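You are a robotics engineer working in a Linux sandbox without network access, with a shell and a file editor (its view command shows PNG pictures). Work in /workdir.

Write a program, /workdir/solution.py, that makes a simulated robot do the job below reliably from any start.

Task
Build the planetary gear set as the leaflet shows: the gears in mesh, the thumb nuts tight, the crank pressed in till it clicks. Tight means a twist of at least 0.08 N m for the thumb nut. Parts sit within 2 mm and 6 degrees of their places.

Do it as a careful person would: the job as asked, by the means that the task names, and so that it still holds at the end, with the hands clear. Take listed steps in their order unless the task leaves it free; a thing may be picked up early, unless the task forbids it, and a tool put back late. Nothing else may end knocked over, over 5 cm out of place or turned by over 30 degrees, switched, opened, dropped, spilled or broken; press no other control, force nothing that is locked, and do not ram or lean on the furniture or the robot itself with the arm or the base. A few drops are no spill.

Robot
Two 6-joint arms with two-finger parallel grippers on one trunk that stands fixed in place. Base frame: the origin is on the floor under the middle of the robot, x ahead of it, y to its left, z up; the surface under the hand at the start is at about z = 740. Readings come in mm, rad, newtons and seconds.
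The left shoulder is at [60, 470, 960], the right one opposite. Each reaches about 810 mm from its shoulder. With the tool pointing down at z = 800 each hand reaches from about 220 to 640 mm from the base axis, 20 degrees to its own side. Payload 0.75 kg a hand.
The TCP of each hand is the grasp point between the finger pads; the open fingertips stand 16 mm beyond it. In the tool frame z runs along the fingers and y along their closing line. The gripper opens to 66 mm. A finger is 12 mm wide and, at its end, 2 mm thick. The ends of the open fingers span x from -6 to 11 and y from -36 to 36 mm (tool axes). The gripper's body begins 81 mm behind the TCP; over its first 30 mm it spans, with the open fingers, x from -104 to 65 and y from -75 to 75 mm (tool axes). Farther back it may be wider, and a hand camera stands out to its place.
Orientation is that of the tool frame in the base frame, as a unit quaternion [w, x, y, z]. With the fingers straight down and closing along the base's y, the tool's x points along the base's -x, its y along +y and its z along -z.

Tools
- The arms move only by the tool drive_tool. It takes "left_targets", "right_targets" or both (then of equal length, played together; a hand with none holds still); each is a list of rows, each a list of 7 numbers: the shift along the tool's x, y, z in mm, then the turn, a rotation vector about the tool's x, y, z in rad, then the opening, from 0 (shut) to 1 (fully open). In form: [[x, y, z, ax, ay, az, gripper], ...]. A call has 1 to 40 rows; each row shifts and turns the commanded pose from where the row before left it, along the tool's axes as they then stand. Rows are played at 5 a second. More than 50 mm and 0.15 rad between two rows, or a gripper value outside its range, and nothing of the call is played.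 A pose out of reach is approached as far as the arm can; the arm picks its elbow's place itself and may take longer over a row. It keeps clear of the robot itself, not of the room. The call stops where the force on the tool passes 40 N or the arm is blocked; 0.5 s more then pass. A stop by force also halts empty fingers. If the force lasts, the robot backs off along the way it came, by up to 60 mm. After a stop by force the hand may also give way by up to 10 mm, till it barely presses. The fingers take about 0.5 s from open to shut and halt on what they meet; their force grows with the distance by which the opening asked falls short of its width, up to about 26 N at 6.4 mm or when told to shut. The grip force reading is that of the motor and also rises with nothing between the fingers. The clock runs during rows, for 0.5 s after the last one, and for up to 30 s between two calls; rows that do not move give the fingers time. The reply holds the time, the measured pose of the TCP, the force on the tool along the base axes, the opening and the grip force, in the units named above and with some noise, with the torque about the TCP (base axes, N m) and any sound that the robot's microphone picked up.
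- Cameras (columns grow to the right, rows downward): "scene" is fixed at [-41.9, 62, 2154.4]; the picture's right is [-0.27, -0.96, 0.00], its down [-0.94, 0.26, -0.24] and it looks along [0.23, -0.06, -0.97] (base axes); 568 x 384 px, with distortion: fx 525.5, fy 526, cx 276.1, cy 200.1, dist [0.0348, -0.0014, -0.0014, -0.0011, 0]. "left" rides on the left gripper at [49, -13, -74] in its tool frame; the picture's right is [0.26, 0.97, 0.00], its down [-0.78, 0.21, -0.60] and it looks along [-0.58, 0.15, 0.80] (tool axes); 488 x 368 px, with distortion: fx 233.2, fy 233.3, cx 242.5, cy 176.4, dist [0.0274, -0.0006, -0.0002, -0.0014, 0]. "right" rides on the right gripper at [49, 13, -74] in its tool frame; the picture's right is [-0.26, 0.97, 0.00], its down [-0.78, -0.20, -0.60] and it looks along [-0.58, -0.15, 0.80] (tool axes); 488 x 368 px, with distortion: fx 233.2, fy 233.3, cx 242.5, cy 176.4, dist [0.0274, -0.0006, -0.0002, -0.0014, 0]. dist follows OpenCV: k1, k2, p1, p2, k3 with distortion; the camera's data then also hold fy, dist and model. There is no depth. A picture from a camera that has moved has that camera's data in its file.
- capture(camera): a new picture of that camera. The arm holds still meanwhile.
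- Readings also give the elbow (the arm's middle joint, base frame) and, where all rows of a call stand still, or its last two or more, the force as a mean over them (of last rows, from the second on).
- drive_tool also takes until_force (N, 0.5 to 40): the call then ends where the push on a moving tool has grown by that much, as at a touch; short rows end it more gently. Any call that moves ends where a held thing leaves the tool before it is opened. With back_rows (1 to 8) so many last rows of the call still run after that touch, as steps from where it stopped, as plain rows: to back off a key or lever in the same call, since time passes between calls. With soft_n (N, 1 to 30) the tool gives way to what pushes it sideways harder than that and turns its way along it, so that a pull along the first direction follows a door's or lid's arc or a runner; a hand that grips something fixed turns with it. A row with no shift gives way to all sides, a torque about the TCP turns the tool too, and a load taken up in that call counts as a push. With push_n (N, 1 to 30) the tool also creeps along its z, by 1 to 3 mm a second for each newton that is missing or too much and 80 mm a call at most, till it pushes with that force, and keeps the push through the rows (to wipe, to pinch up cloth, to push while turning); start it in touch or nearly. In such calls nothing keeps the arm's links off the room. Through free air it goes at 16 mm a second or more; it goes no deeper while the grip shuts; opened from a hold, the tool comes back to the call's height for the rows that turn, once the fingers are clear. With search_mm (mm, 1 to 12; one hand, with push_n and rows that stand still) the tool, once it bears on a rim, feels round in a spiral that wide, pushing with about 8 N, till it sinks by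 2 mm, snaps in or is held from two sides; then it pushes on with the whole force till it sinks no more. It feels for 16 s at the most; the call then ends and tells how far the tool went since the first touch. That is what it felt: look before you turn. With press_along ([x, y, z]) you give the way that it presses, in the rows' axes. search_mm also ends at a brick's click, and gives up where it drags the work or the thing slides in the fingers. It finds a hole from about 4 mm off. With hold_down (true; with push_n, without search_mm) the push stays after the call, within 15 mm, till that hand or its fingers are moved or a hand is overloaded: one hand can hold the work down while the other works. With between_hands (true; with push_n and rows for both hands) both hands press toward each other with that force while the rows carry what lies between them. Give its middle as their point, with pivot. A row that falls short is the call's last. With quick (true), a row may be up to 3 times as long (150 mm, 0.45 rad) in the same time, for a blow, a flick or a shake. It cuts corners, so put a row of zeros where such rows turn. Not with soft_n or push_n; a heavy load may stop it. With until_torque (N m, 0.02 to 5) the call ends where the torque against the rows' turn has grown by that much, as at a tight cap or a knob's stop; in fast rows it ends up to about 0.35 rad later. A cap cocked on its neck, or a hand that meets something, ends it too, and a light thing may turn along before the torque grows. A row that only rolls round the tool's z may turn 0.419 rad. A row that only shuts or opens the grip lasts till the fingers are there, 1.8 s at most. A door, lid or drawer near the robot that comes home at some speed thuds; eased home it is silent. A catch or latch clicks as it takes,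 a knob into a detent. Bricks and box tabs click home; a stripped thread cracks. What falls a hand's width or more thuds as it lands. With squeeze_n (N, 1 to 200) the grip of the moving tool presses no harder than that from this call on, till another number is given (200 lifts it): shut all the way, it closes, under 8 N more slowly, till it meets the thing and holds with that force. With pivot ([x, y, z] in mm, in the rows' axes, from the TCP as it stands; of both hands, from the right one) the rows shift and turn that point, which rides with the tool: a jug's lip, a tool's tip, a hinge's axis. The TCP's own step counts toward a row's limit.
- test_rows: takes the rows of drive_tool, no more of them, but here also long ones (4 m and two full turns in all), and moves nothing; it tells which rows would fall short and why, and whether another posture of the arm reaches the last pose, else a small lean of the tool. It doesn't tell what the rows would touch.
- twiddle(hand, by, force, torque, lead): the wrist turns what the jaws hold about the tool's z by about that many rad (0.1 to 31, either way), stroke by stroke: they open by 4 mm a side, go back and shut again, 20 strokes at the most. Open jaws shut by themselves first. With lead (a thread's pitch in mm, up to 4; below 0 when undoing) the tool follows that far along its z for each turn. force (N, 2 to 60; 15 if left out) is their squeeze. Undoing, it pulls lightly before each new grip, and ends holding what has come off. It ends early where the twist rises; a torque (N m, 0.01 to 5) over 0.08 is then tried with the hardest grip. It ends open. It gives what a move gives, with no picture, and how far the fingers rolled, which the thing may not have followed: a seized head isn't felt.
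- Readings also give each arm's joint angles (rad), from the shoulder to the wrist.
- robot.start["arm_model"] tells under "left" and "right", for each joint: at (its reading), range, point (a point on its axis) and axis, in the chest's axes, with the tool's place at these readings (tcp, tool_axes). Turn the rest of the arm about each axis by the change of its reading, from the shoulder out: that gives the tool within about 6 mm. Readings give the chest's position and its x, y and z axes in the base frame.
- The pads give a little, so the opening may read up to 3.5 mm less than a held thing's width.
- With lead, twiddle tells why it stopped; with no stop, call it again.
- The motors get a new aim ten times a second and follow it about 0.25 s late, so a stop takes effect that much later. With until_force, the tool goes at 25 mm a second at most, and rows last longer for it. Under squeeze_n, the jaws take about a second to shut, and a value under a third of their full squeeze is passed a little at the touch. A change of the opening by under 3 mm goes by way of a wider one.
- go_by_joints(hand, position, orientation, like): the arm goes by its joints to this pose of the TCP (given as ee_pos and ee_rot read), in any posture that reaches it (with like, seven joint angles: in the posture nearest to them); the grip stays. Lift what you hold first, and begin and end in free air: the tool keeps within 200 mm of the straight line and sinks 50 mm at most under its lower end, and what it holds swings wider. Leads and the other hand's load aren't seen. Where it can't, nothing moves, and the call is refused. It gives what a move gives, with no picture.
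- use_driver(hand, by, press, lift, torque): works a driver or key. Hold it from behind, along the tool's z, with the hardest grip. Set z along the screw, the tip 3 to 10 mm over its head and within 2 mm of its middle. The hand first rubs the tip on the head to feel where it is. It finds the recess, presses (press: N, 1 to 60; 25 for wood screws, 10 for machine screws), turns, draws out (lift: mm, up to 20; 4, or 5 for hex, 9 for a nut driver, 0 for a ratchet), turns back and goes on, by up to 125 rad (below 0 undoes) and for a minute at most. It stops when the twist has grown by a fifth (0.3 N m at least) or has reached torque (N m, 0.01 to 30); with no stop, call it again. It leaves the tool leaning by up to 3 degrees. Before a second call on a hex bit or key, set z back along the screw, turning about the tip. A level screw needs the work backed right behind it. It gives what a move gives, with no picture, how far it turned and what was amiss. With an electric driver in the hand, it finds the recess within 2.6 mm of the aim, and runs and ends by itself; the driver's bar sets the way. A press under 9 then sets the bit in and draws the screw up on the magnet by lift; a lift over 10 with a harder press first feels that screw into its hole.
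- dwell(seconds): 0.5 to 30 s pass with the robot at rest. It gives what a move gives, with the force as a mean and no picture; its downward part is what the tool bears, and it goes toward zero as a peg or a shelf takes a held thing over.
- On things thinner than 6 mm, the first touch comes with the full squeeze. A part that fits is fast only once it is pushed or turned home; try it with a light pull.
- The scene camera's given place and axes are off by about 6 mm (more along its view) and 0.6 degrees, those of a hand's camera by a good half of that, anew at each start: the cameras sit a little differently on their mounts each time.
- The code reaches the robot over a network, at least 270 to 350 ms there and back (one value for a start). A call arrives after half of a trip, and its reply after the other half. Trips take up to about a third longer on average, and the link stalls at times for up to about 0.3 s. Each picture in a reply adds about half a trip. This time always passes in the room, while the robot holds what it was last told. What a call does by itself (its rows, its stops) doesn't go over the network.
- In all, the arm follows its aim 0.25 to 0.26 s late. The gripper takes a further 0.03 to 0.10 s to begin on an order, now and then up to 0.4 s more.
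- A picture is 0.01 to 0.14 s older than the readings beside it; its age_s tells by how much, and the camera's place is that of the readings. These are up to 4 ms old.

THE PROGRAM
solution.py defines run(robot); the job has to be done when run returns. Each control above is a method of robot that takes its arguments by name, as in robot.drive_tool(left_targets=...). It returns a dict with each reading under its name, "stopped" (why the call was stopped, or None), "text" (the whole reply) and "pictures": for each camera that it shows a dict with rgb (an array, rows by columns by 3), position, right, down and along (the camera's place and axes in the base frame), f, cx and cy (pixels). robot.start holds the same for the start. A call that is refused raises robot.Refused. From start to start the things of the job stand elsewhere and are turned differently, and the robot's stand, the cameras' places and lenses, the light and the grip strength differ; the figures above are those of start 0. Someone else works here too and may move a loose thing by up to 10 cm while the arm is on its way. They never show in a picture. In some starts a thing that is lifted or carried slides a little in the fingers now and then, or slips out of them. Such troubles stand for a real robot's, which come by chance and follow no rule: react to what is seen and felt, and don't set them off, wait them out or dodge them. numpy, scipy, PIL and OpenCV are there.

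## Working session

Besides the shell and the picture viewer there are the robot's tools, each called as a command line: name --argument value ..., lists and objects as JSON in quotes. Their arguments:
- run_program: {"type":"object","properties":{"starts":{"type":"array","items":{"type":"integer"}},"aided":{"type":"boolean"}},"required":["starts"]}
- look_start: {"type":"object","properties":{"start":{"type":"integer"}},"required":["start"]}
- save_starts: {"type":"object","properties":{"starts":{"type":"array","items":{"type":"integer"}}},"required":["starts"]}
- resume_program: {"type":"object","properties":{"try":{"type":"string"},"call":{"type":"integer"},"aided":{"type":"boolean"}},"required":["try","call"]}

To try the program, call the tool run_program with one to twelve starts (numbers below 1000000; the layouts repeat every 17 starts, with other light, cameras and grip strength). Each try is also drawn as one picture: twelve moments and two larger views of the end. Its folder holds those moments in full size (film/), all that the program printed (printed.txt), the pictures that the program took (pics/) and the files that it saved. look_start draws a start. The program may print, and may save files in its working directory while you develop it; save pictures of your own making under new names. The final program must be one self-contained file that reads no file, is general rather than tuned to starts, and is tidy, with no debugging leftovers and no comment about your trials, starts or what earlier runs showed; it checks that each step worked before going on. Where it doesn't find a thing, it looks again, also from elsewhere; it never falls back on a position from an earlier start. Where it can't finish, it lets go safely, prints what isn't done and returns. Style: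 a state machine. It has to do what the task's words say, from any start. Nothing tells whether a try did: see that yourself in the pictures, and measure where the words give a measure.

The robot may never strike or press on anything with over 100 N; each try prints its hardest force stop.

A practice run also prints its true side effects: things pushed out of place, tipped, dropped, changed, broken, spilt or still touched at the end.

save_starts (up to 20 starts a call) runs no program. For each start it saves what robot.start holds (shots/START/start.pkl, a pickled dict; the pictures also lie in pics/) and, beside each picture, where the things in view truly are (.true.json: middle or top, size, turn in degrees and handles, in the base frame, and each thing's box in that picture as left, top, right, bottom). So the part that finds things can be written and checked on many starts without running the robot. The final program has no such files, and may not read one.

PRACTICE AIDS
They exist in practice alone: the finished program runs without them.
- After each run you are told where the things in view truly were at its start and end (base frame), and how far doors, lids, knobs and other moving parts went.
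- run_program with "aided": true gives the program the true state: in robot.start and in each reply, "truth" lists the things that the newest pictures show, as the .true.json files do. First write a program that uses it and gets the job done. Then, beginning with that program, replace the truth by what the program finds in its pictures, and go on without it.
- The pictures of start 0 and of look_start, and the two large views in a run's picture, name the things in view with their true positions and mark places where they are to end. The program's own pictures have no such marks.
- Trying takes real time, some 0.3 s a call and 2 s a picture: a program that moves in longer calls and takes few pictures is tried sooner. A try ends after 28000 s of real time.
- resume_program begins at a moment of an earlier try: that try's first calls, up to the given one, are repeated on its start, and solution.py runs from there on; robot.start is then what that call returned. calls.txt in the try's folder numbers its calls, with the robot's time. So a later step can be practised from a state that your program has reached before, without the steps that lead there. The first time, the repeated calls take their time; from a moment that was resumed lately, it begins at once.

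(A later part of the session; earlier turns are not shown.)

```bash
cd /workdir && cat src/60_eye.py src/70_bench.py src/75_search.py
```

```text
# ---------------------------------------------------------------- hand cameras and their calibration

def finger_edges(gap):
    lines = [((-1.88, 0, 15.62), (-16.44, 4.01, -25), (-1, -1, 0)), ((-1.88, 0, 15.62), (7.88, 0, 15.62), (0, -1, 1)),
             ((7.88, 2, 15.62), (13.86, 14.92, -14), (1, 0, 1))]
    return Shape(marks=[straight(*(np.array(line) + [[0, gap / 2, 0]] * np.array([[1], [1], [0]])) * [1, side, 1], DARK)
                        for line in lines for side in (1, -1)])


class Eye:
    """The camera on one hand."""

    def __init__(self, arm):
        self.arm = arm
        self.stated = self.mount = arm.pose.inv() @ camera_pose(arm.robot.start["pictures"][arm.side])

    def tool(self, picture):
        return self.arm.forward(picture["reading"] + self.arm.offsets)

    def view(self, picture):
        tool = self.tool(picture)
        return View(picture, tool @ self.mount, tool, picture["gap"])

    def look(self):
        arm = self.arm
        picture = arm.robot.capture(camera=arm.side)["pictures"][arm.side]
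        return self.view(dict(picture, eye=self, reading=arm.reading, gap=arm.gap))


def renewed(views):
    """The same pictures under the latest calibration."""
    return [view.picture["eye"].view(view.picture) for view in views]


class Calibration:
    """Finds joint offsets and the mounts of arms and cameras from things on the table and from the fingers."""

    SPREAD = np.r_[np.array([0.8, 0.5, 0.6, 2, 1.8, 2.5]) * DEG, 3, 3, 3, np.full(3, 0.3 * DEG), 5, 2, 2, np.full(2, 0.25 * DEG)]

    def __init__(self, eyes):
        self.eyes = eyes
        self.errors = np.zeros(2 * len(self.SPREAD))
        self.stands = np.zeros((0, 3))
        self.sightings = []

    def stand(self, index):
        x, y, yaw = self.stands[index]
        return Pose([x, y, TABLE], rot_z(yaw))

    def new_stand(self, pose):
        """Registers a thing that stands still on the table."""
        self.stands = np.vstack([self.stands, [pose.p[0], pose.p[1], heading(pose.R[:, 0])]])
        return len(self.stands) - 1

    def record(self, view, fit, pivot, stand, doubt=0):
        spread = np.linalg.inv(fit.information + firmness(50, 30)) + np.linalg.inv(firmness(0.15, 0.08)) + doubt
        self.sightings.append((view.picture, view.camera.inv() @ fit.pose @ Pose(pivot), Pose(pivot),
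                               np.linalg.cholesky(np.linalg.inv(spread)).T, stand))

    def add_base(self, view, stand):
        """Uses a picture if the base is found in it."""
        first = all(sighting[-1] != stand for sighting in self.sightings)
        seen = sum(s[0]["eye"] is view.picture["eye"] and s[-1] is not None for s in self.sightings)
        turns = range(0, 120, 6) if first else (-6, -3, 0, 3, 6) if seen < 3 else (0,)
        guesses = search(view, BASE, [self.stand(stand) @ Pose(R=rot_z(a * DEG)) for a in turns], 50 if seen < 3 else 20)
        fits = [Fit(view, Body(BASE, pose), firmness(15, 5), windows=(12, 8, 5, 3, 2, 1.5)) for pose in guesses]
        fit = max(fits, key=lambda f: f.support, default=None)
        if fit is None or fit.quality < 0.6 or fit.support < 100:
            return False
        if first:
            self.stands[stand, 2] = heading(fit.pose.R[:, 0])
        self.record(view, fit, BASE.middle, stand)
        fingers = Fit(View(view.picture, view.camera), Body(finger_edges(view.gap), view.tool), firmness(3, 0.4),
                      windows=(25, 15, 8, 4, 2, 1.5) if seen < 2 else (6, 3, 2, 1.5), pivot=np.zeros(3))
        if fingers.quality > 0.75:
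            self.record(view, fingers, np.zeros(3), None)
        self.solve()
        return True

    def add_landmark(self, body, views):
        """Uses the direction, and nothing else, in which a small upright thing shows in the views."""
        prior = firmness(3, (0.1, 0.1, 3))
        fits = [(view, Fit(view, body, prior, windows=(4, 2, 1.5))) for view in views]
        fits = [(view, fit) for view, fit in fits if fit.quality > 0.55]
        if len(fits) > 1:
            stand = self.new_stand(body.pose)
            for view, fit in fits:
                ray = np.r_[unit(body.middle - view.camera.p), 0, 0, 0]
                fit.information += firmness(50, 0.1)
                self.record(view, fit, body.shape.middle, stand, 100 * np.outer(ray, ray) + np.diag([0, 0, 0, 1, 1, 1]))

    def misfit(self, values):
        self.errors, self.stands = values[:len(self.errors)].copy(), values[len(self.errors):].reshape(-1, 3).copy()
        for eye, own in zip(self.eyes, self.errors.reshape(2, -1) * self.SPREAD):
            eye.arm.offsets, eye.mount = own[:6], eye.stated.turned(rot(own[9:12]), eye.stated.p).moved(own[6:9])
            eye.arm.shoulder = eye.arm.nominal @ Pose(own[12:15], rot([*own[15:], 0]))
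        seen, expected = [], []
        tools = {id(picture): picture for picture, *_ in self.sightings}
        tools = {key: picture["eye"].tool(picture) for key, picture in tools.items()}
        for picture, in_camera, pivot, _, stand in self.sightings:
            seen.append(tools[id(picture)] @ picture["eye"].mount @ in_camera)
            expected.append((tools[id(picture)] if stand is None else self.stand(stand)) @ pivot)
        misses = np.c_[[a.p - b.p for a, b in zip(seen, expected)], rot_log([a.R @ b.R.T for a, b in zip(seen, expected)])]
        misses = np.einsum("nij,nj->ni", [sighting[3] for sighting in self.sightings], misses)
        return np.r_[self.errors, (misses / (1 + norm(misses)[:, None] ** 2 / 25) ** 0.25).ravel(), self.stands.ravel() * 1e-6]

    def solve(self):
        start = np.r_[self.errors, self.stands.ravel()]
        self.misfit(least_squares(self.misfit, start, method="lm", ftol=1e-3, x_scale="jac").x)


# ---------------------------------------------------------------- the bench

def box_points(low, high, spacing):
    """Points on the faces of a box."""
    axes = [np.linspace(a, b, int((b - a) / spacing) + 2) for a, b in zip(low, high)]
    points = np.stack(np.meshgrid(*axes), -1).reshape(-1, len(low))
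    return points[((points == low) | (points == high)).any(1)]


def finger_points():
    rings, z = [], FINGER[0, 0]
    while z > FINGER[-1, 0]:
        x0, x1, y0, y1 = (np.interp(-z, -FINGER[:, 0], FINGER[:, k]) for k in range(1, 5))
        spacing = 3 + 0.04 * (FINGER[0, 0] - z)
        rings += [[x, y, z] for x, y in box_points((x0, y0), (x1, y1), spacing)]
        z -= spacing
    return np.array(rings)


FINGER_POINTS = finger_points()
GRIPPER_POINTS = np.vstack([box_points((-104, -75, -111), (65, 75, -81), 13), box_points((25, -38, -81), (65, 38, -68), 13),
                            box_points((-25, -75, -81), (25, 75, -75), 13), box_points((-70, -45, -240), (70, 45, -130), 30)])
PAD, FINGERTIP = np.array([3.0, 0.0, 13.0]), np.array([3.0, 0.0, 15.6])
TRUNK = Body(Shape(Slab(800, 835, np.array([[-100, -600], [183, -600], [183, 600], [-100, 600]]), tone=None),
                   *[Slab(835, top, circle(r, at), tone=None) for at in SHOULDER.values() for r, top in ((110, 850), (70, 1000))]),
             Pose())


class Part(Body):
    def __init__(self, kind, pose):
        super().__init__(kind.shape, pose)
        self.kind = kind


class Bench:
    """What is known to lie where."""

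    def __init__(self):
        self.base = self.tray = self.leaflet = None
        self.loose, self.fitted = [], []

    def bodies(self, without=None):
        everything = [TRUNK, self.base, self.tray, self.leaflet, *self.loose, *self.fitted]
        return [body for body in everything if body is not None and body is not without]

    def missing(self, kind):
        return sum(step.kind is kind for step in STEPS) - sum(part.kind is kind for part in self.loose + self.fitted)

    def put_base(self, pose):
        change = pose @ self.base.pose.inv()
        for body in self.base, *self.fitted:
            body.pose = change @ body.pose

    def under(self, spot, kind):
        """The point on which a part would stand at a spot."""
        height = 0.0
        if self.tray is not None:
            local = self.tray.pose.inv()(spot)[:2]
            if kind is BEARING and norm(TRAY_PEGS[:, :2] - local).min() < 15:
                height = PEG_TOP
            elif TRAY.slabs[0].flat_distance(local) < 0:
                height = TRAY_TOP
        return np.array([spot[0], spot[1], TABLE + height])

    def room(self, points, without=None, enough=12.0):
        """The least distance between points and anything on the bench, up to `enough`."""
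        least = min(enough, points[:, 2].min() - TABLE + 2)
        for body in self.bodies(without):
            near = norm(points - body.middle) < body.shape.size + least
            if near.any():
                least = min(least, body.distance(points[near]).min())
        return least

    def clearance(self, tool, gap, without=None):
        finger = FINGER_POINTS + [0, gap / 2, 0]
        return min(self.room(tool(np.vstack([finger, finger * [1, -1, 1]])), without),
                   self.room(tool(GRIPPER_POINTS), without, 18) - 6)


class Hand:
    """An arm with its camera and its load, moving clear of what is on the bench."""

    def __init__(self, robot, side, bench):
        self.arm, self.side, self.bench = Arm(robot, side), side, bench
        self.eye = Eye(self.arm)
        self.sign = np.sign(SHOULDER[side][1])
        self.load = self.hold = None
        self.other = None
        self.parked = False

    def clearance(self, tool, gap):
        least = self.bench.clearance(tool, gap)
        return min(least, self.bench.room((tool @ self.hold)(self.load.shape.skin))) if self.load else least

    def route(self, goal, gap):
        """Joint angles that lead up, across at the lowest clear height, and down to the goal."""
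        arm, start = self.arm, self.arm.pose
        for height in np.arange(min(start.p[2], goal.p[2]), 1060, 15):
            ends = [arm.within_reach(pose.moved(UP * max(0, height - pose.p[2]))) for pose in (start, goal)]
            first, last = (arm.inverse(pose) for pose in ends)
            fine = [arm.forward(q) for q in np.linspace(first, last, 9)]
            change = np.array([difference(a, b) for a, b in zip(fine, fine[1:])])
            count = int(8 * max(norm(change[:, :3]).max() / 44, norm(change[:, 3:]).max() / 0.135)) + 1
            across = [arm.forward(q) for q in np.linspace(first, last, 3 * count + 1)]
            across = [arm.within_reach(pose.moved(UP * (z - pose.p[2])))
                      for pose, z in zip(across, np.linspace(ends[0].p[2], ends[1].p[2], len(across)))]
            if all(self.clearance(pose, max(gap, arm.gap)) > 11 for pose in across):
                break
        up = arm.line(start, ends[0], 110) if ends[0].p[2] > start.p[2] + 1 else []
        down = arm.line(ends[1], goal, 110) if ends[1].p[2] > goal.p[2] + 1 else []
        return up + up[-1:], [arm.inverse(pose) for pose in across[3::3]] + [last] * bool(down) + down

    def travel(self, goal, gap=None):
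        """Goes to a pose through free air, with the other arm out of the way."""
        self.other.park()
        self.parked = False
        self.go(goal, gap)

    def go(self, goal, gap=None):
        gap = self.arm.opening if gap is None else gap
        up, onward = self.route(goal, gap)
        self.arm.follow(up + onward, gap, gentle=True, keep=len(up) + 2 * bool(up))

    def park(self):
        if not self.parked:
            self.go(Pose([270, self.sign * 500, 980], tool_axes(0)))
            self.arm.synchronise()
            self.parked = True

    def viewpoint(self, point, distance, yaw=0.0, lean=0.0, side=0.0):
        """A tool pose whose camera sees a point just short of the fingertips; yaw counts from straight out."""
        out = heading(point - SHOULDER[self.side])
        R = rot(polar(side * DEG, out)) @ tool_axes(out + yaw * DEG, lean * DEG)
        return self.arm.within_reach(Pose(point - R @ [49 - 0.41 * distance, 0, 0.91 * distance - 74], R))

    def look(self, tool=None, gap=FULL_GAP):
        if tool is not None:
            self.travel(tool, gap)
        return self.eye.look()


# ---------------------------------------------------------------- finding things

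CELL = 4.0
GRID = np.stack(np.meshgrid(np.arange(180, 800, CELL), np.arange(-600, 600, CELL), [0.0], indexing="ij"), -1)[:, :, 0]


def top_view(views, z):
    """Saturation and value on a level plane, as most of the views show them; 0 where none does."""
    points = GRID + z * UP
    colours = np.array([view.sample(view.project(points), view.colours)[..., 1:] for view in views])
    unseen = np.array([~view.sees(points.reshape(-1, 3), [TRUNK]).reshape(GRID.shape[:2]) for view in views])
    return np.moveaxis(np.ma.median(np.ma.array(colours, mask=np.stack([unseen] * 2, -1)), 0).filled(0), -1, 0)


def best_patch(mask, outline):
    """Where on the grid a mask is most like an outline with nothing round it, and how much."""
    half = int(norm(outline).max() * 1.3 / CELL)
    inner, outer = (cv2.fillPoly(np.zeros((2 * half + 1,) * 2, np.float32),
                                 [np.round(outline[:, ::-1] * size / CELL + half).astype(np.int32)], 1) for size in (1, 1.25))
    score = cv2.filter2D(mask.astype(np.float32), -1, inner / inner.sum() - (outer - inner) / (outer - inner).sum())
    return score.max(), GRID.reshape(-1, 3)[score.argmax()]


def find_base(views):
    _, value = top_view(views, TABLE + PLATE_TOP)
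    score, spot = best_patch((value > 0) & (value < 0.55), BASE.slabs[0].loops[0])
    return Pose(spot + TABLE * UP) if score > 0.45 else None


def find_tray(views, bench):
    _, value = top_view(views, TABLE + TRAY_TOP)
    shade = np.clip((0.95 - value) / 0.15, 0, 1) * (value > 0.3) * (bench.base.distance(GRID + (TABLE + 9) * UP) > 5)
    outline = TRAY.slabs[0].loops[0]
    patches = [(*best_patch(shade, outline @ rot_z(-yaw)[:2, :2]), yaw) for yaw in np.arange(0, 180, 5) * DEG]
    _, spot, yaw = max(patches, key=lambda patch: patch[0])
    poses = [Pose(spot + TABLE * UP, rot_z(yaw + flip)) for flip in np.arange(4) * np.pi / 2]
    stocked = Shape(*TRAY.slabs, marks=[TRAY.marks] + [BEARING.shape.marks + np.r_[peg, np.zeros(8)] for peg in TRAY_PEGS], creases=0)
    views = sorted(views, key=lambda view: -view.sees(poses[0](TRAY.skin)).mean() / norm(view.camera.p - poses[0].p) ** 0.3)
    fits = [Fit(view, Body(stocked, pose), firmness((5, 5, 0.3), (0.2, 0.2, 4)), [bench.base], (12, 8, 5, 3, 2, 1.5))
            for view in views[:3] for pose in search(view, stocked, poses, 30, keep=2)]
    fits = [fit for fit in fits if fit.quality > 0.5]
    return Body(TRAY, max(fits, key=lambda fit: fit.support).pose) if fits else None


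def find_tabletop(views, bench):
    """For each grid cell, how far it lies inside the part of the table that is seen to be free to use."""
    saturation, value = top_view(views, TABLE)
    surface = ((value > 0.62) & (saturation < 0.3)).astype(np.uint8)
    things = np.vstack([body.pose(body.shape.skin) for body in bench.bodies(TRUNK) if body is not bench.leaflet])
    cv2.fillPoly(surface, [np.round((hull(things[:, :2]) - GRID[0, 0, :2]) / CELL).astype(np.int32)[:, ::-1]], 1)
    surface = cv2.morphologyEx(surface, cv2.MORPH_CLOSE, np.ones((5, 5)))
    surface[(GRID[..., :2] < things[:, :2].min(0) - 20).any(-1) | (GRID[..., :2] > things[:, :2].max(0) + 20).any(-1)] = 0
    if bench.leaflet:
        surface[bench.leaflet.pose.inv()(GRID + TABLE * UP)[..., 2] < 0] = 0
    return CELL * cv2.distanceTransform(np.pad(surface, 1), cv2.DIST_L2, 5)[1:-1, 1:-1]


def printed_points(views):
    """Points that are recognised in two of the views."""
    sift, matcher = cv2.SIFT_create(500), cv2.BFMatcher(crossCheck=True)
    features = []
    for view in views:
        keys, looks = sift.detectAndCompute(cv2.cvtColor(view.picture["rgb"], cv2.COLOR_RGB2GRAY), None)
        if len(keys) > 10:
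            rays = unit(view.ray([key.pt for key in keys]))
            free = view.sees(view.camera.p + 200 * rays)
            features += [(view.camera.p, rays[free], looks[free])] * bool(free.any())
    points = [np.zeros((0, 3))]
    for (a, rays_a, looks_a), (b, rays_b, looks_b) in combinations(features, 2):
        if 80 < norm(a - b) < 300:
            pairs = np.array([(m.queryIdx, m.trainIdx) for m in matcher.match(looks_a, looks_b)])
            u, v = rays_a[pairs[:, 0]], rays_b[pairs[:, 1]]
            normal = np.cross(u, v)
            depth = (np.cross(b - a, v) * normal).sum(1) / (normal ** 2).sum(1)
            met = (np.abs(unit(normal) @ (b - a)) < 2.5) & (norm(normal) > 0.15) & (depth > 120) & (depth < 800)
            points.append((a + u * depth[:, None])[met])
    return np.vstack(points)


def find_leaflet(views):
    """The leaflet as a board through the printed points that lie above the table."""
    points = printed_points(views)
    points = points[points[:, 2] > TABLE + 25]
    if len(points) < 20:
        return None
    a, b, c = points[np.random.default_rng(0).integers(len(points), size=(3, 1500))]
    normals = unit(np.cross(b - a, c - a))
    flat = np.abs(points @ normals.T - (a * normals).sum(1)) < 3
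    flat &= (np.abs(normals[:, 2]) < 0.8) & (norm(normals) > 0.5)
    points = points[flat[:, flat.sum(0).argmax()]]
    if len(points) < 20:
        return None
    normal = np.linalg.svd(points - points.mean(0), full_matrices=False)[2][2]
    normal *= np.sign(normal[2])
    along = unit(np.cross(UP, normal))
    slope = np.cross(normal, along)
    foot = points.mean(0) - slope * (points[:, 2].mean() - TABLE) / slope[2]
    left, right = np.sort((points - foot) @ along)[[1, -2]] + [-30, 30]
    board = Slab(-25, 2, np.array([[left, -5], [right, -5], [right, 330], [left, 330]]), tone=None)
    return Body(Shape(board), Pose(foot, np.c_[along, slope, normal]))


def blobs(view, mask):
    """Middle pixel, area and wholeness of each patch of a mask."""
    count, _, stats, middles = cv2.connectedComponentsWithStats(mask.astype(np.uint8))
    for (x, y, width, height, area), middle in zip(stats[1:], middles[1:]):
        yield middle, area, 0 < x < mask.shape[1] - width and 0 < y < mask.shape[0] - height


def hints(view, bench):
    """Places in a view that may show a loose part: (promise, view, pixel, kinds that it could be)."""
    hue, saturation, value = np.moveaxis(view.colours, -1, 0)
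    around = cv2.morphologyEx(value, cv2.MORPH_CLOSE, np.ones((45, 45)))
    masks = [(kind.colour(hue, saturation, value), [kind], 120) for kind in KINDS if kind.coloured]
    masks.append((value < 0.55 * around, [kind for kind in KINDS if not kind.coloured], 12))
    masks.append((value < 0.8 * cv2.morphologyEx(value, cv2.MORPH_CLOSE, np.ones((15, 15))), [SLEEVE], 12))
    for mask, kinds, least in masks:
        for pixel, area, whole in blobs(view, mask):
            spot = view.on_level(pixel, TABLE + 12)
            distance = norm(spot - view.camera.p)
            size = area * (distance / view.focal[0]) ** 2
            if least < size < 6 * max(kind.shape.size for kind in kinds) ** 2 and distance < 480 and spot[0] > 170:
                yield -distance - 200 * (not whole) - 2000 * (SLEEVE in kinds) - 1000 * (kinds == [SLEEVE]), view, pixel, kinds
    for top in bench.tray.pose(TRAY_PEGS + 7 * UP) if bench.tray else ():
        if view.sees(top[None])[0]:
            yield -norm(top - view.camera.p) - 1000, view, view.project(top), [BEARING]


def likeness(view, kind, fit, others):
    """How well a fitted part matches the picture in edges and colour, from 0 to 1."""
    rows, pixels, across = view.outline(Body(kind.shape, fit.pose), others)
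    if fit.support < 15 or len(rows) < 10:
        return 0.0
    inside = view.colours[tuple(np.round(pixels - across).astype(int).T[::-1])]
    return fit.quality * min(1.0, kind.colour(*inside.T).mean() / 0.6)


def resting(pose, shift=3.0):
    """What is known of a part that lies on something, before it is looked at."""
    if abs(pose.R[2, 2]) > 0.99:
        return firmness((shift, shift, 0.25), (0.2, 0.2, 8))
    return firmness((shift, shift, 2), (8, 8, 10))


def locate(view, bench, kind, poses, span, without=None):
    """The best match for a part near the poses, and its likeness."""
    others = bench.bodies(without)
    fits = [Fit(view, Body(kind.shape, pose), resting(pose), others, (3, 2, 1.5) if abs(pose.R[2, 2]) > 0.99 else (8, 5, 5, 3, 2, 1.5))
            for pose in search(view, kind.shape, poses, span, others, keep=4)]
    most = max([fit.support for fit in fits] + [1])
    return max([(likeness(view, kind, fit, others) * (fit.support / most) ** 0.3, Part(kind, fit.pose)) for fit in fits],
               key=lambda match: match[0], default=(0.0, None))


def visible_share(view, body, others):
    """How much of a body's outline shows in a view."""
    points = body.edges(view.camera.p)[::4, :3]
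    points = points[~body.hides(points, view.camera.p)]
    return view.sees(points, others).mean() if len(points) else 0.0


def confirmation(views, bench, part):
    """The mean likeness of a part in the three views that show its place best."""
    others = bench.bodies(part)
    near = sorted((view for view in views if view.sees(part.middle[None])[0]), key=lambda v: norm(v.camera.p - part.middle))
    scores = []
    for view in near:
        if len(scores) < 3 and visible_share(view, part, others) > (0.5 if part.kind.coloured else 0.7):
            scores.append(locate(view, bench, part.kind, [part.pose], 2, part)[0])
    return (sum(scores) + 0.1) / (len(scores) + 0.3)


def identify(views, bench, view, pixel, kind, unusual):
    """A part of the kind at a pixel and how sure that is, or (0, None)."""
    spot = view.on_level(pixel, TABLE + (20 if kind is BEARING and not unusual else min(kind.shape.height, 25) * (0.6 if kind.coloured else 0.9)))
    score, part = locate(view, bench, kind, list(kind.poses(bench.under(spot, kind), unusual)), 0.7 * kind.shape.size + 3)
    if score < 0.42 or bench.room(part.pose(part.shape.skin)) < -3 or visible_share(view, part, bench.bodies()) < 0.5:
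        return 0.0, None
    if any(other.kind is not RING and norm((other.middle - part.middle)[:2]) < 12 for other in bench.loose):
        return 0.0, None
    part.view = view
    return confirmation(views, bench, part), part


def find_parts(views, bench, sought=KINDS, unusual=False):
    """Adds the parts that are missing, as far as the views show them."""
    wanted = {kind: bench.missing(kind) * (kind in sought) for kind in KINDS}
    found = []
    for _, view, pixel, kinds in sorted((h for view in views for h in hints(view, bench)), key=lambda hint: -hint[0]):
        open_kinds = [kind for kind in kinds if sum(score > 0.6 and part.kind is kind for score, part in found) < wanted[kind]]
        if not open_kinds:
            continue
        sight = np.array([view.on_level(pixel, TABLE + z) for z in range(18 if kinds == [BEARING] else 9, 70, 3)])
        explained = any(body.distance(sight).min() < 2.5 for body in bench.bodies()) or any(
            part.kind in kinds and norm(sight - part.middle).min() < part.shape.size for part in bench.loose)
        if explained or not view.sees(sight[:1], [TRUNK, *filter(None, [bench.leaflet])])[0]:
            continue
        matches = [identify(views, bench, view, pixel, kind, unusual) for kind in open_kinds]
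        score, part = max(matches, key=lambda match: match[0], default=(0.0, None))
        if score > 0.45:
            part.score = score
            found.append((score, part))
            bench.loose.append(part)
    for _, part in sorted(found, key=lambda match: match[0]):
        if bench.missing(part.kind) < 0:
            bench.loose.remove(part)
            print('   dropped', part.kind.name, round(part.score, 2))
```

```bash
cd /workdir && cat src/80_plan.py src/90_job.py dev/rec.py dev/harness.py
```

```text
# ---------------------------------------------------------------- choosing grips

Plan = namedtuple("Plan", "cost hand grasp width opening")
TURNS = np.arange(0, 360, 15) * DEG


def spun(pose, angles):
    return [pose @ Pose(R=rot_z(a)) for a in angles]


def lean_of(tool):
    return math.acos(min(1.0, max(-1.0, -tool.R[2, 2])))


class Planner:
    """Chooses hand, grip and tool poses for taking one part somewhere."""

    def __init__(self, hands, bench, part):
        self.hands, self.bench, self.part, self.kind = hands, bench, part, part.kind

    def best(self, hand, tools, gap):
        """The cost and the number of the best of some tool poses, each to be reached from above."""
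        arm, best = hand.arm, (np.inf, None)
        for strain, k in sorted((arm.strain(tool), k) for k, tool in enumerate(tools)):
            if strain >= best[0] - 0.3:
                break
            above = tools[k].moved(70 * UP)
            room = self.bench.clearance(tools[k], gap, self.part)
            if room > 0.4 and arm.strain(above) < np.inf and self.bench.clearance(above, gap, self.part) > 0.4:
                best = min(best, (strain + max(0, 3 / room - 0.6), k), key=lambda option: option[0])
        return best

    def grasps(self, source, target, upright):
        """Tool poses in the part's frame, with their cost and the part's width, that suit both ends of the way."""
        for (point, width), side, lean in product(self.kind.grips, (1, -1), [0] if upright else range(-180, 180, 5)):
            if side < 0 and point[0] == 0 and self.kind is not CRANK and abs(target.R[2, 2]) > 0.99:
                continue
            grasp = Pose(point, tool_axes(side * np.pi / 2, lean * DEG)) @ Pose(-PAD * [not upright, 1, 1])
            leans = lean_of(target @ grasp), min(lean_of(frame @ grasp) for frame in self.frames(source)[:2])
            finger = FINGER_POINTS + [0, width / 2 + 1.5, 0]
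            if max(leans) < 58 * DEG and self.kind.shape.distance(grasp(np.vstack([finger, finger * [1, -1, 1]]))).min() > 0.5:
                yield 2 * (leans[0] ** 2 + leans[1] ** 2), grasp, width

    def frames(self, pose):
        """The turns of a part about its axis that offer the fingers the same grips."""
        if self.kind.period > 1:
            return spun(pose, np.arange(0, 6.28, self.kind.period))
        if abs(pose.R[2, 2]) > 0.95:
            return spun(pose, TURNS)
        return spun(pose, math.atan2(-pose.R[2, 0], pose.R[2, 1]) + np.array([0, np.pi]))

    def transfer(self, source, targets, upright=False):
        """The best plan for taking the part from one pose to any of the targets, or None."""
        best = Plan(np.inf, None, None, 0, 0)
        frames = [frame for frame in self.frames(source) if abs(frame.R[2, 0]) < 0.6]
        for cost, grasp, width in sorted(self.grasps(source, targets[0], upright), key=lambda option: option[0]):
            for hand in self.hands if cost < best.cost - 0.2 else ():
                for spare in 12, 6:
                    opening = min(FULL_GAP, width + spare)
                    pick, k = self.best(hand, [frame @ grasp for frame in frames], opening)
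                    if pick < 2:
                        break
                if cost + pick < best.cost:
                    total = cost + pick + self.best(hand, [target @ grasp for target in targets], width + 3)[0]
                    if total < best.cost:
                        best = Plan(total, hand, source.inv() @ frames[k] @ grasp, width, opening)
        return best if best.hand else None


# ---------------------------------------------------------------- the job

SURVEY = [(245, 20), (350, 20), (450, 90), (470, 260), (470, 430), (245, 430), (245, 230)]
ROUND_THE_BASE = [(230, 0, 0, 0), (180, 80, 0, 0), (180, 0, 20, 20), (170, 0, 35, 0), (180, 0, 20, -20), (180, -80, 0, 0)]


class Job:
    """The state machine. Each state returns the next one, or None at the end."""

    def __init__(self, robot):
        self.robot, self.bench = robot, Bench()
        self.hands = [Hand(robot, side, self.bench) for side in SHOULDER]
        self.hands[0].other, self.hands[1].other = self.hands[::-1]
        self.calibration = Calibration([hand.eye for hand in self.hands])
        self.todo = list(STEPS)
        self.tries = Counter()
        self.views = []
        self.tabletop = self.base_goal = None
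        self.part = self.plan = self.hand = self.resting_places = None

    def run(self):
        state = self.survey
        while state:
            state = self.enter(state)

    def enter(self, state):
        return state()

    @property
    def step(self):
        return self.todo[0]

    # ---- getting to know the bench

    def survey(self):
        for hand in self.hands:
            hand.arm.synchronise()
        self.views = [hand.look(Pose([x, hand.sign * y, 905], tool_axes(0))) for hand in self.hands for x, y in SURVEY]
        self.bench.base = Body(BASE, find_base(self.views))
        return self.calibrate

    def calibrate(self):
        bench, calibration = self.bench, self.calibration
        stand = calibration.new_stand(bench.base.pose)
        for hand, viewpoint in product(self.hands[::-1], ROUND_THE_BASE):
            self.views.append(hand.look(hand.viewpoint(bench.base.middle, *viewpoint)))
            calibration.add_base(self.views[-1], stand)
            bench.put_base(calibration.stand(stand))
        views = renewed(self.views)
        bench.leaflet = find_leaflet(views)
        find_parts(views, bench, [ROLLER, PLANET, SPIDER, SUN])
        for part in bench.loose:
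            calibration.add_landmark(part, [view for view in views if norm(view.camera.p - part.middle) < 400
                                            and visible_share(view, part, bench.bodies(part)) > 0.85])
        calibration.solve()
        bench.put_base(calibration.stand(stand))
        return self.take_stock

    def take_stock(self):
        bench, views = self.bench, renewed(self.views)
        bench.loose = []
        bench.tray = find_tray(views, bench)
        find_parts(views, bench)
        self.tabletop = find_tabletop(views, bench)
        return self.make_room

    # ---- bringing the base within reach of both arms

    def lane(self, goal, points):
        """How far points lie from what the base sweeps on its way to a goal."""
        way, points = (goal - self.bench.base.pose.p)[:2], (points - self.bench.base.pose.p)[..., :2]
        return norm(points - np.clip(points @ way / (way @ way + 1e-9), 0, 1)[..., None] * way) - BASE.radius

    def in_the_way(self, goal):
        return [part for part in self.bench.loose if self.lane(goal, part.pose(part.shape.skin[::5])).min() < 10]

    def awkwardness(self, spot):
        near, far = sorted(norm((spot - hand.arm.shoulder.p)[:2]) for hand in self.hands)
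        return max(0, near - 548) + max(0, far - 615) / 15 + max(0, far - 640) / 5

    def make_room(self):
        bench, here = self.bench, self.bench.base.pose.p
        near, far = sorted(norm((here - hand.arm.shoulder.p)[:2]) for hand in self.hands)
        if near < 556 and (far < 640 or self.tries["slide"]):
            self.base_goal = None
            return self.choose
        fixed = np.vstack([body.pose(body.shape.skin) for body in (bench.tray, bench.leaflet) if body])
        spots = [spot + TABLE * UP for spot in GRID[::2, ::2][self.tabletop[::2, ::2] > BASE.radius + 10]
                 if self.awkwardness(spot) < 25 and norm(spot[:2] - here[:2]) < 280]
        spots = [spot for spot in spots if self.lane(spot, fixed).min() > min(15, self.lane(here, fixed).min() - 1)]
        self.base_goal = min(spots, key=lambda s: self.awkwardness(s) + norm(s - here) / 60 + len(self.in_the_way(s)))
        for self.part in self.in_the_way(self.base_goal):
            return self.plan_clearing
        return self.slide_base

    def free_spots(self, near):
        """Bare places on the table for the present part, the nearest first."""
        size = self.part.shape.size
        spots = GRID[self.tabletop > size + 15] + TABLE * UP
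        if self.base_goal is not None:
            spots = spots[self.lane(self.base_goal, spots) > size + 25]
        things = np.vstack([body.pose(body.shape.skin) for body in self.bench.bodies(self.part)])
        room = cKDTree(things[:, :2]).query(spots[:, :2])[0] - size
        for body in self.bench.bodies(self.part):
            room[body.distance(spots + 2 * UP) < 0] = 0
        cost = norm((spots - near)[:, :2]) + 3 * np.maximum(45 - room, 0) + 1e6 * (room < 15)
        while cost.min() < 1e6:
            spot = spots[cost.argmin()]
            cost[norm(spots - spot) < 45] = 1e6
            yield spot

    def plan_clearing(self):
        part = self.part
        for spot in self.free_spots(part.middle):
            self.resting_places = [part.kind.lying(spot, rot_z(a) @ part.pose.R) for a in TURNS]
            self.plan = Planner(self.hands, self.bench, part).transfer(part.pose, self.resting_places)
            if self.plan:
                return self.approach

    def slide_base(self):
        bench = self.bench
        self.tries["slide"] += 1
        way = unit(self.base_goal - bench.base.pose.p)
        post = max(bench.base.pose(np.vstack([STUDS + 55 * UP, PINS + 26 * UP])),
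                   key=lambda p: unit((p - bench.base.pose.p)[:2]) @ way[:2])
        end = post + self.base_goal - bench.base.pose.p
        tools = [Pose(post, tool_axes(yaw, lean * DEG)) @ Pose(-PAD) for yaw in TURNS for lean in range(0, 50, 10)]
        options = [(hand.arm.strain(tool) + hand.arm.strain(tool.moved(end - post)) + lean_of(tool), hand, tool)
                   for hand in self.hands for tool in tools]
        _, hand, tool = next(option for option in sorted(options, key=lambda option: option[0])
                             if bench.clearance(option[2], 24) > 3)
        arm = hand.arm
        hand.travel(tool.moved(30 * UP), 24)
        arm.move(tool, 50)
        arm.grip(0)
        bend = arm.bend(3.5 * way)
        for _ in range(40):
            left = (end - arm.pose(PAD)) @ way
            if left < 3:
                break
            wanted = arm.inverse(tool.moved(end - post - max(0, left - 14) * way))
            arm.play([(q + bend, np.sign(wanted - arm.q), 0) for q in np.linspace(arm.q, wanted, 3)[1:]])
            bend += 0.5 * (wanted - arm.q)
        bench.put_base(bench.base.pose.moved((arm.pose(PAD) - post) * [1, 1, 0]))
        arm.grip(24)
        stand = self.calibration.new_stand(bench.base.pose)
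        for hand, viewpoint in product([hand, hand.other], [(200, 0, 10, 0), (170, 0, 25, 0)]):
            self.calibration.add_base(hand.look(hand.viewpoint(bench.base.middle, *viewpoint)), stand)
            bench.put_base(self.calibration.stand(stand))
        return self.make_room

    # ---- fetching a part

    def seats(self, height):
        """The poses that the present step's part may have over its place."""
        step, base = self.step, self.bench.base.pose
        yaws = np.arange(0, 360, 5) * DEG if step.kind is RING else TURNS
        if step.kind is SPIDER:
            yaws = TURNS[::8]
        elif step.kind in (PLANET, SUN) and any(part.kind is RING for part in self.bench.fitted):
            ring = next(heading(base.R.T @ part.pose.R[:, 0]) for part in self.bench.fitted if part.kind is RING)
            site = heading(step.site)
            meshing = site + (48 * (ring - site) + np.pi) / 18 if step.kind is PLANET else -4 * ring
            yaws = meshing + np.arange(0, 6.28, step.kind.period)
        return spun(base @ Pose(step.site + height * UP), yaws)

    @property
    def depth(self):
        """The height down to which the fingers can take the present step's part."""
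        return max(self.step.seat, PLATE_TOP + 5 - self.step.kind.grips[0][0][2])

    def choose(self):
        if not self.todo:
            return self.finish
        kind = self.step.kind
        parts = [part for part in self.bench.loose if part.kind is kind]
        plans = [(Planner(self.hands, self.bench, part).transfer(part.pose, self.seats(self.depth), kind is NUT), part)
                 for part in parts]
        self.resting_places = None
        self.plan, self.part = min(plans, key=lambda option: option[0].cost if option[0] else np.inf)
        return self.approach if self.plan else self.plan_relay

    def plan_relay(self):
        """Finds a place on the table from which the part can be taken to its seat."""
        part, seats = self.part, self.seats(self.depth)
        planner = Planner(self.hands, self.bench, part)
        hand = min(self.hands, key=lambda h: norm(h.arm.shoulder.p - seats[0].p))
        for spot, rest in product(list(self.free_spots(np.array([320, 90 * hand.sign, 0])))[:8], part.kind.rests[:2]):
            places = [part.kind.lying(spot, rot_z(a) @ rest) for a in TURNS]
            if not planner.transfer(part.pose, places):
                continue
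            if rest[2, 2] > 0.99 and part.kind.period < 1:
                places *= bool(planner.transfer(places[0], seats, part.kind is NUT))
            else:
                onward = [(planner.transfer(place, seats, part.kind is NUT), place) for place in places]
                places = [place for _, place in sorted(((plan.cost, place) for plan, place in onward if plan), key=lambda o: o[0])[:5]]
            self.plan, self.resting_places = places and planner.transfer(part.pose, places), places
            if self.plan:
                return self.approach

    def approach(self):
        part, plan = self.part, self.plan
        self.hand = hand = plan.hand
        for _ in range(3):
            hand.travel(hand.arm.within_reach((part.pose @ plan.grasp).moved(40 * UP)), plan.opening)
            view = hand.look()
            turns = np.arange(-2, 2) * part.kind.period / 4 if 0 < part.kind.period < 1 else [0]
            score, seen = locate(view, self.bench, part.kind, spun(part.pose, turns), 10, part)
            self.seen = score, seen
            if score < 0.5:
                self.bench.loose.remove(part)
                return self.look_around
            shift, part.pose = norm(seen.middle - part.middle), seen.pose
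            if shift < 5:
                break
        return self.grasp

    def look_around(self):
        hand, spot = self.hand, self.part.middle
        views = []
        for yaw in 0, 60, -60:
            views.append(hand.look(hand.viewpoint(spot, 300, yaw)))
            find_parts(views, self.bench, unusual=yaw != 0)
            if not self.bench.missing(self.part.kind):
                return self.make_room if self.base_goal is not None else self.choose

    def grasp(self):
        part, hand, arm = self.part, self.hand, self.hand.arm
        tool = part.pose @ self.plan.grasp
        arm.follow(arm.line(arm.pose, tool.moved(25 * UP), 60) + arm.line(tool.moved(25 * UP), tool, 60), gentle=True)
        arm.settle(tool, PAD, 0.55)
        hand.hold = arm.pose.inv() @ part.pose
        hand.hold.p[1] -= hand.hold(self.plan.grasp(PAD))[1]
        arm.grip(0)
        hand.load = part
        self.bench.loose.remove(part)
        self.shut = hand.look()
        return self.carry

    def carry(self):
        hand = self.hand
        targets = self.resting_places or self.seats(self.depth)
        _, k = Planner(self.hands, self.bench, self.part).best(hand, [t @ hand.hold.inv() for t in targets], self.plan.width + 2)
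        if k is None:
            k = max(range(len(targets)), key=lambda k: self.bench.clearance(targets[k] @ hand.hold.inv(), self.plan.width) - 0.2 * hand.arm.strain(targets[k] @ hand.hold.inv()))
        self.target = targets[k]
        rise = next((rise for rise in range(100, 10, -3) if self.bench.room(self.target.moved(rise * UP)(self.part.shape.skin)) < 8), 12)
        hand.travel(hand.arm.within_reach(self.target.moved((rise + 5) * UP) @ hand.hold.inv()))
        return self.set_down if self.resting_places else self.sight

    def see_load(self, view):
        hand, kind = self.hand, self.part.kind
        expected, pinch = view.tool @ hand.hold, hand.hold.inv()(PAD)
        axes = np.c_[np.cross(view.tool.R[:, 1], UP), view.tool.R[:, 1], UP]
        loose = Fit(view, Body(kind.shape, expected), firmness((2, 0.3, 2), (3, 6, 4), axes), windows=(6, 4, 3, 2, 1.5), pivot=pinch)
        firm = Fit(view, Body(kind.shape, loose.pose), firmness((1, 0.3, 0.3), (1, 1, 3), axes), windows=(2, 1.5), anchor=expected, pivot=pinch)
        self.load_fits = expected, loose, firm
        hand.hold = view.tool.inv() @ (firm if firm.quality > loose.quality - 0.05 else loose).pose

    def see_base(self, view, load=()):
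        bench = self.bench
        local = bench.base.pose.inv()
        guides = [Body(part.shape, local @ part.pose) for part in bench.fitted if part.kind is ROLLER]
        others = [body for body in bench.bodies(bench.base) if body is not TRUNK] + list(load)
        fit = Fit(view, Body(Assembly(BASE, guides), bench.base.pose), firmness((3, 3, 0.5), (0.15, 0.15, 3)), others, (6, 4, 3, 2, 1.5),
                  anchor=Pose([*bench.base.pose.p[:2], TABLE], rot_z(heading(bench.base.pose.R[:, 0]))))
        self.base_fit = fit
        bench.put_base(fit.pose)
        for part in bench.fitted:
            if part.kind is RING:
                others = bench.bodies(part) + list(load)
                part.pose = max((Fit(view, Body(part.shape, pose), firmness((1, 1, 0.5), (0.2, 0.2, 3)), others, (3, 2, 1.5))
                                 for pose in spun(part.pose, np.arange(-2, 2) * RING.period / 4)), key=lambda f: f.support).pose

    def set_down(self):
        hand, arm = self.hand, self.hand.arm
        self.see_load(hand.look())
        tool = self.target @ hand.hold.inv()
        arm.move(tool.moved(3 * UP), 50)
        arm.move(arm.pose.moved((tool.p[2] - 1 - arm.pose.p[2]) * UP), 15, learn=False)
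        self.part.pose = self.target.moved((arm.pose.p - tool.p) * [1, 1, 0])
        arm.grip(self.plan.width + 5)
        hand.load = None
        self.bench.loose.append(self.part)
        return self.make_room if self.base_goal is not None else self.choose

    # ---- putting a part in

    def tool_at(self, height):
        return self.target.moved((self.bench.base.pose(self.step.site)[2] + height - self.target.p[2]) * UP) @ self.hand.hold.inv()

    def height(self):
        return self.bench.base.pose.inv()(self.hand.arm.pose(self.hand.hold.p))[2]

    def sight(self):
        hand = self.hand
        view = hand.look()
        self.see_load(view)
        held = view.tool @ hand.hold
        self.see_base(view, [Body(self.part.shape, held)])
        seats = self.seats(self.step.seat)
        self.target = min(seats, key=lambda seat: norm(difference(seat, held)[3:]))
        if self.step.kind not in (PLANET, SUN, SPIDER):
            self.target = self.target @ Pose(R=rot_z(heading(self.target.R.T @ held.R[:, 0])))
        return self.insert

    def lower(self, height, speed, twist=0.0):
        """Lowers the part to a height, feeling round where it catches."""
        arm = self.hand.arm
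        goal = arm.pose.moved((height - self.height()) * UP)
        arm.move(goal, speed, learn=False)
        for radius in 0.6, 1.2, 1.8:
            if self.height() < height + 1.3:
                return True
            axis = goal(self.hand.hold.p)
            press = goal.moved(max(0, self.height() - height - 3) * UP)
            angles = np.arange(1, 12) * 0.7
            arm.follow([arm.inverse(press.turned(rot_z(twist * math.sin(a)), axis).moved(polar(radius, a))) for a in angles]
                       + [arm.inverse(press)], learn=False)
            self.wiggles += 1
            if press.p[2] > goal.p[2] and arm.pose.p[2] < press.p[2] + 1.5:
                arm.move(goal, speed, learn=False)
        return self.height() < height + 1.3

    def insert(self):
        step, hand, arm = self.step, self.hand, self.hand.arm
        self.wiggles = 0
        over, mouth = self.tool_at(self.height() - 3), self.tool_at(step.entry + 2)
        arm.follow(arm.line(arm.pose, over, 40) + arm.line(over, mouth, 60), gentle=True)
        arm.settle(mouth, hand.hold.p)
        if step.kind is NUT:
            return self.screw
        twist = 0.4 * step.kind.period if step.kind in (PLANET, SUN) else 1.5 * DEG * (step.kind is SPIDER)
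        self.entered = self.lower(max(step.entry - 4.5, self.depth - 1), 15, twist)
        if self.entered and self.height() > self.depth + 0.3:
            self.lower(self.depth - 0.5, 35, twist)
        self.reached = self.height()
        return self.release

    def screw(self):
        arm = self.hand.arm
        arm.move(arm.pose.moved(-5 * UP), 15, learn=False)
        self.reached = self.height()
        for _ in range(3):
            arm.take(self.robot.twiddle(hand=arm.side, by=31, torque=0.14, lead=1.25))
            if self.height() < self.step.seat + 1:
                break
        arm.guess_aim()
        arm.opening = arm.gap
        return self.release

    def release(self):
        hand = self.hand
        hand.arm.grip(self.plan.width + 4)
        hand.load, self.part.pose = None, self.target
        self.bench.fitted.append(self.part)
        return self.press if self.step.kind is CRANK else self.inspect

    def press(self):
        hand = min(self.hands, key=lambda h: norm(h.arm.shoulder.p - self.target.p))
        arm, top = hand.arm, self.target([0, 0, 42])
        tool = Pose(top, tool_axes(heading(top - arm.shoulder.p))) @ Pose(-FINGERTIP)
        hand.travel(tool.moved(45 * UP), 0)
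        hand.look()
        arm.move(tool.moved(13 * UP))
        arm.settle(tool.moved(13 * UP), FINGERTIP)
        arm.move(tool, 20, learn=False)
        for force in range(4, 34, 4):
            arm.play([(arm.q + arm.bend(-force * UP), STILL, 0)])
            if "click" in arm.reply["text"]:
                break
        arm.grip(0)
        self.hand = hand
        return self.inspect

    def inspect(self):
        hand = self.hand
        view = hand.look(hand.arm.within_reach(hand.arm.pose.moved(max(30, TABLE + 110 - hand.arm.pose.p[2]) * UP)), hand.arm.opening)
        if not hand.arm.aim_known:
            hand.arm.synchronise()
        self.see_base(view)
        self.todo.pop(0)
        return self.choose

    def finish(self):
        for hand in self.hands:
            hand.look(hand.viewpoint(self.bench.base.middle, 170, 0, 45))
            hand.park()


import pickle, time, traceback
class Rec:
    def __init__(s, robot):
        s._r = robot; s.start = robot.start; s.Refused = robot.Refused; s.log = [('start', {}, robot.start)]
    def __getattr__(s, name):
        def f(**k):
            t0 = time.time(); o = getattr(s._r, name)(**k); o['wall'] = (t0, time.time()); s.log.append((name, k, o)); return o
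        return f
    def note(s, tag, **k): s.log.append(('note', dict(tag=tag, **k), {}))
    def save(s): pickle.dump(s.log, open('log.pkl', 'wb'))


def _plain(x):
    if isinstance(x,Pose): return ('pose',x.p.copy(),x.R.copy())
    if isinstance(x,Part): return ('part',x.kind.name,_plain(x.pose))
    if isinstance(x,Fit): return ('fit',_plain(x.pose),x.quality,x.support)
    if isinstance(x,Hand): return x.side
    if isinstance(x,Kind): return x.name
    if isinstance(x,(list,tuple)): return [_plain(y) for y in x]
    if isinstance(x,Counter): return {str(k):v for k,v in x.items()}
    if isinstance(x,(int,float,str,bool,np.generic,type(None))) or isinstance(x,np.ndarray) and x.size<200: return x
class DevJob(Job):
    def enter(s,state):
        t0=time.process_time();s.robot.note('enter',state=state.__name__)
        try: return Job.enter(s,state)
        finally:
            b=s.bench;d={k:_plain(v) for k,v in vars(s).items() if k not in('views','todo','resting_places')}
            s.robot.note('state',state=state.__name__,cpu=time.process_time()-t0,job=d,step=_plain(s.todo[:1]),relay=bool(s.resting_places),loose=_plain(b.loose),fitted=_plain(b.fitted),
                base=b.base and _plain(b.base.pose),tray=b.tray and _plain(b.tray.pose),leaflet=b.leaflet and (_plain(b.leaflet.pose),b.leaflet.shape.slabs[0].loops[0]),errors=s.calibration.errors.copy(),hold=s.hand and _plain(s.hand.hold),
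                tabletop=s.tabletop if state.__name__=='take_stock' else None)
def run(robot):
    r=Rec(robot)
    try:
        j=DevJob(r);tweak(j,robot);j.run()
    except Exception: print(traceback.format_exc()[-500:])
    finally: r.save()
def tweak(j,robot): pass
```

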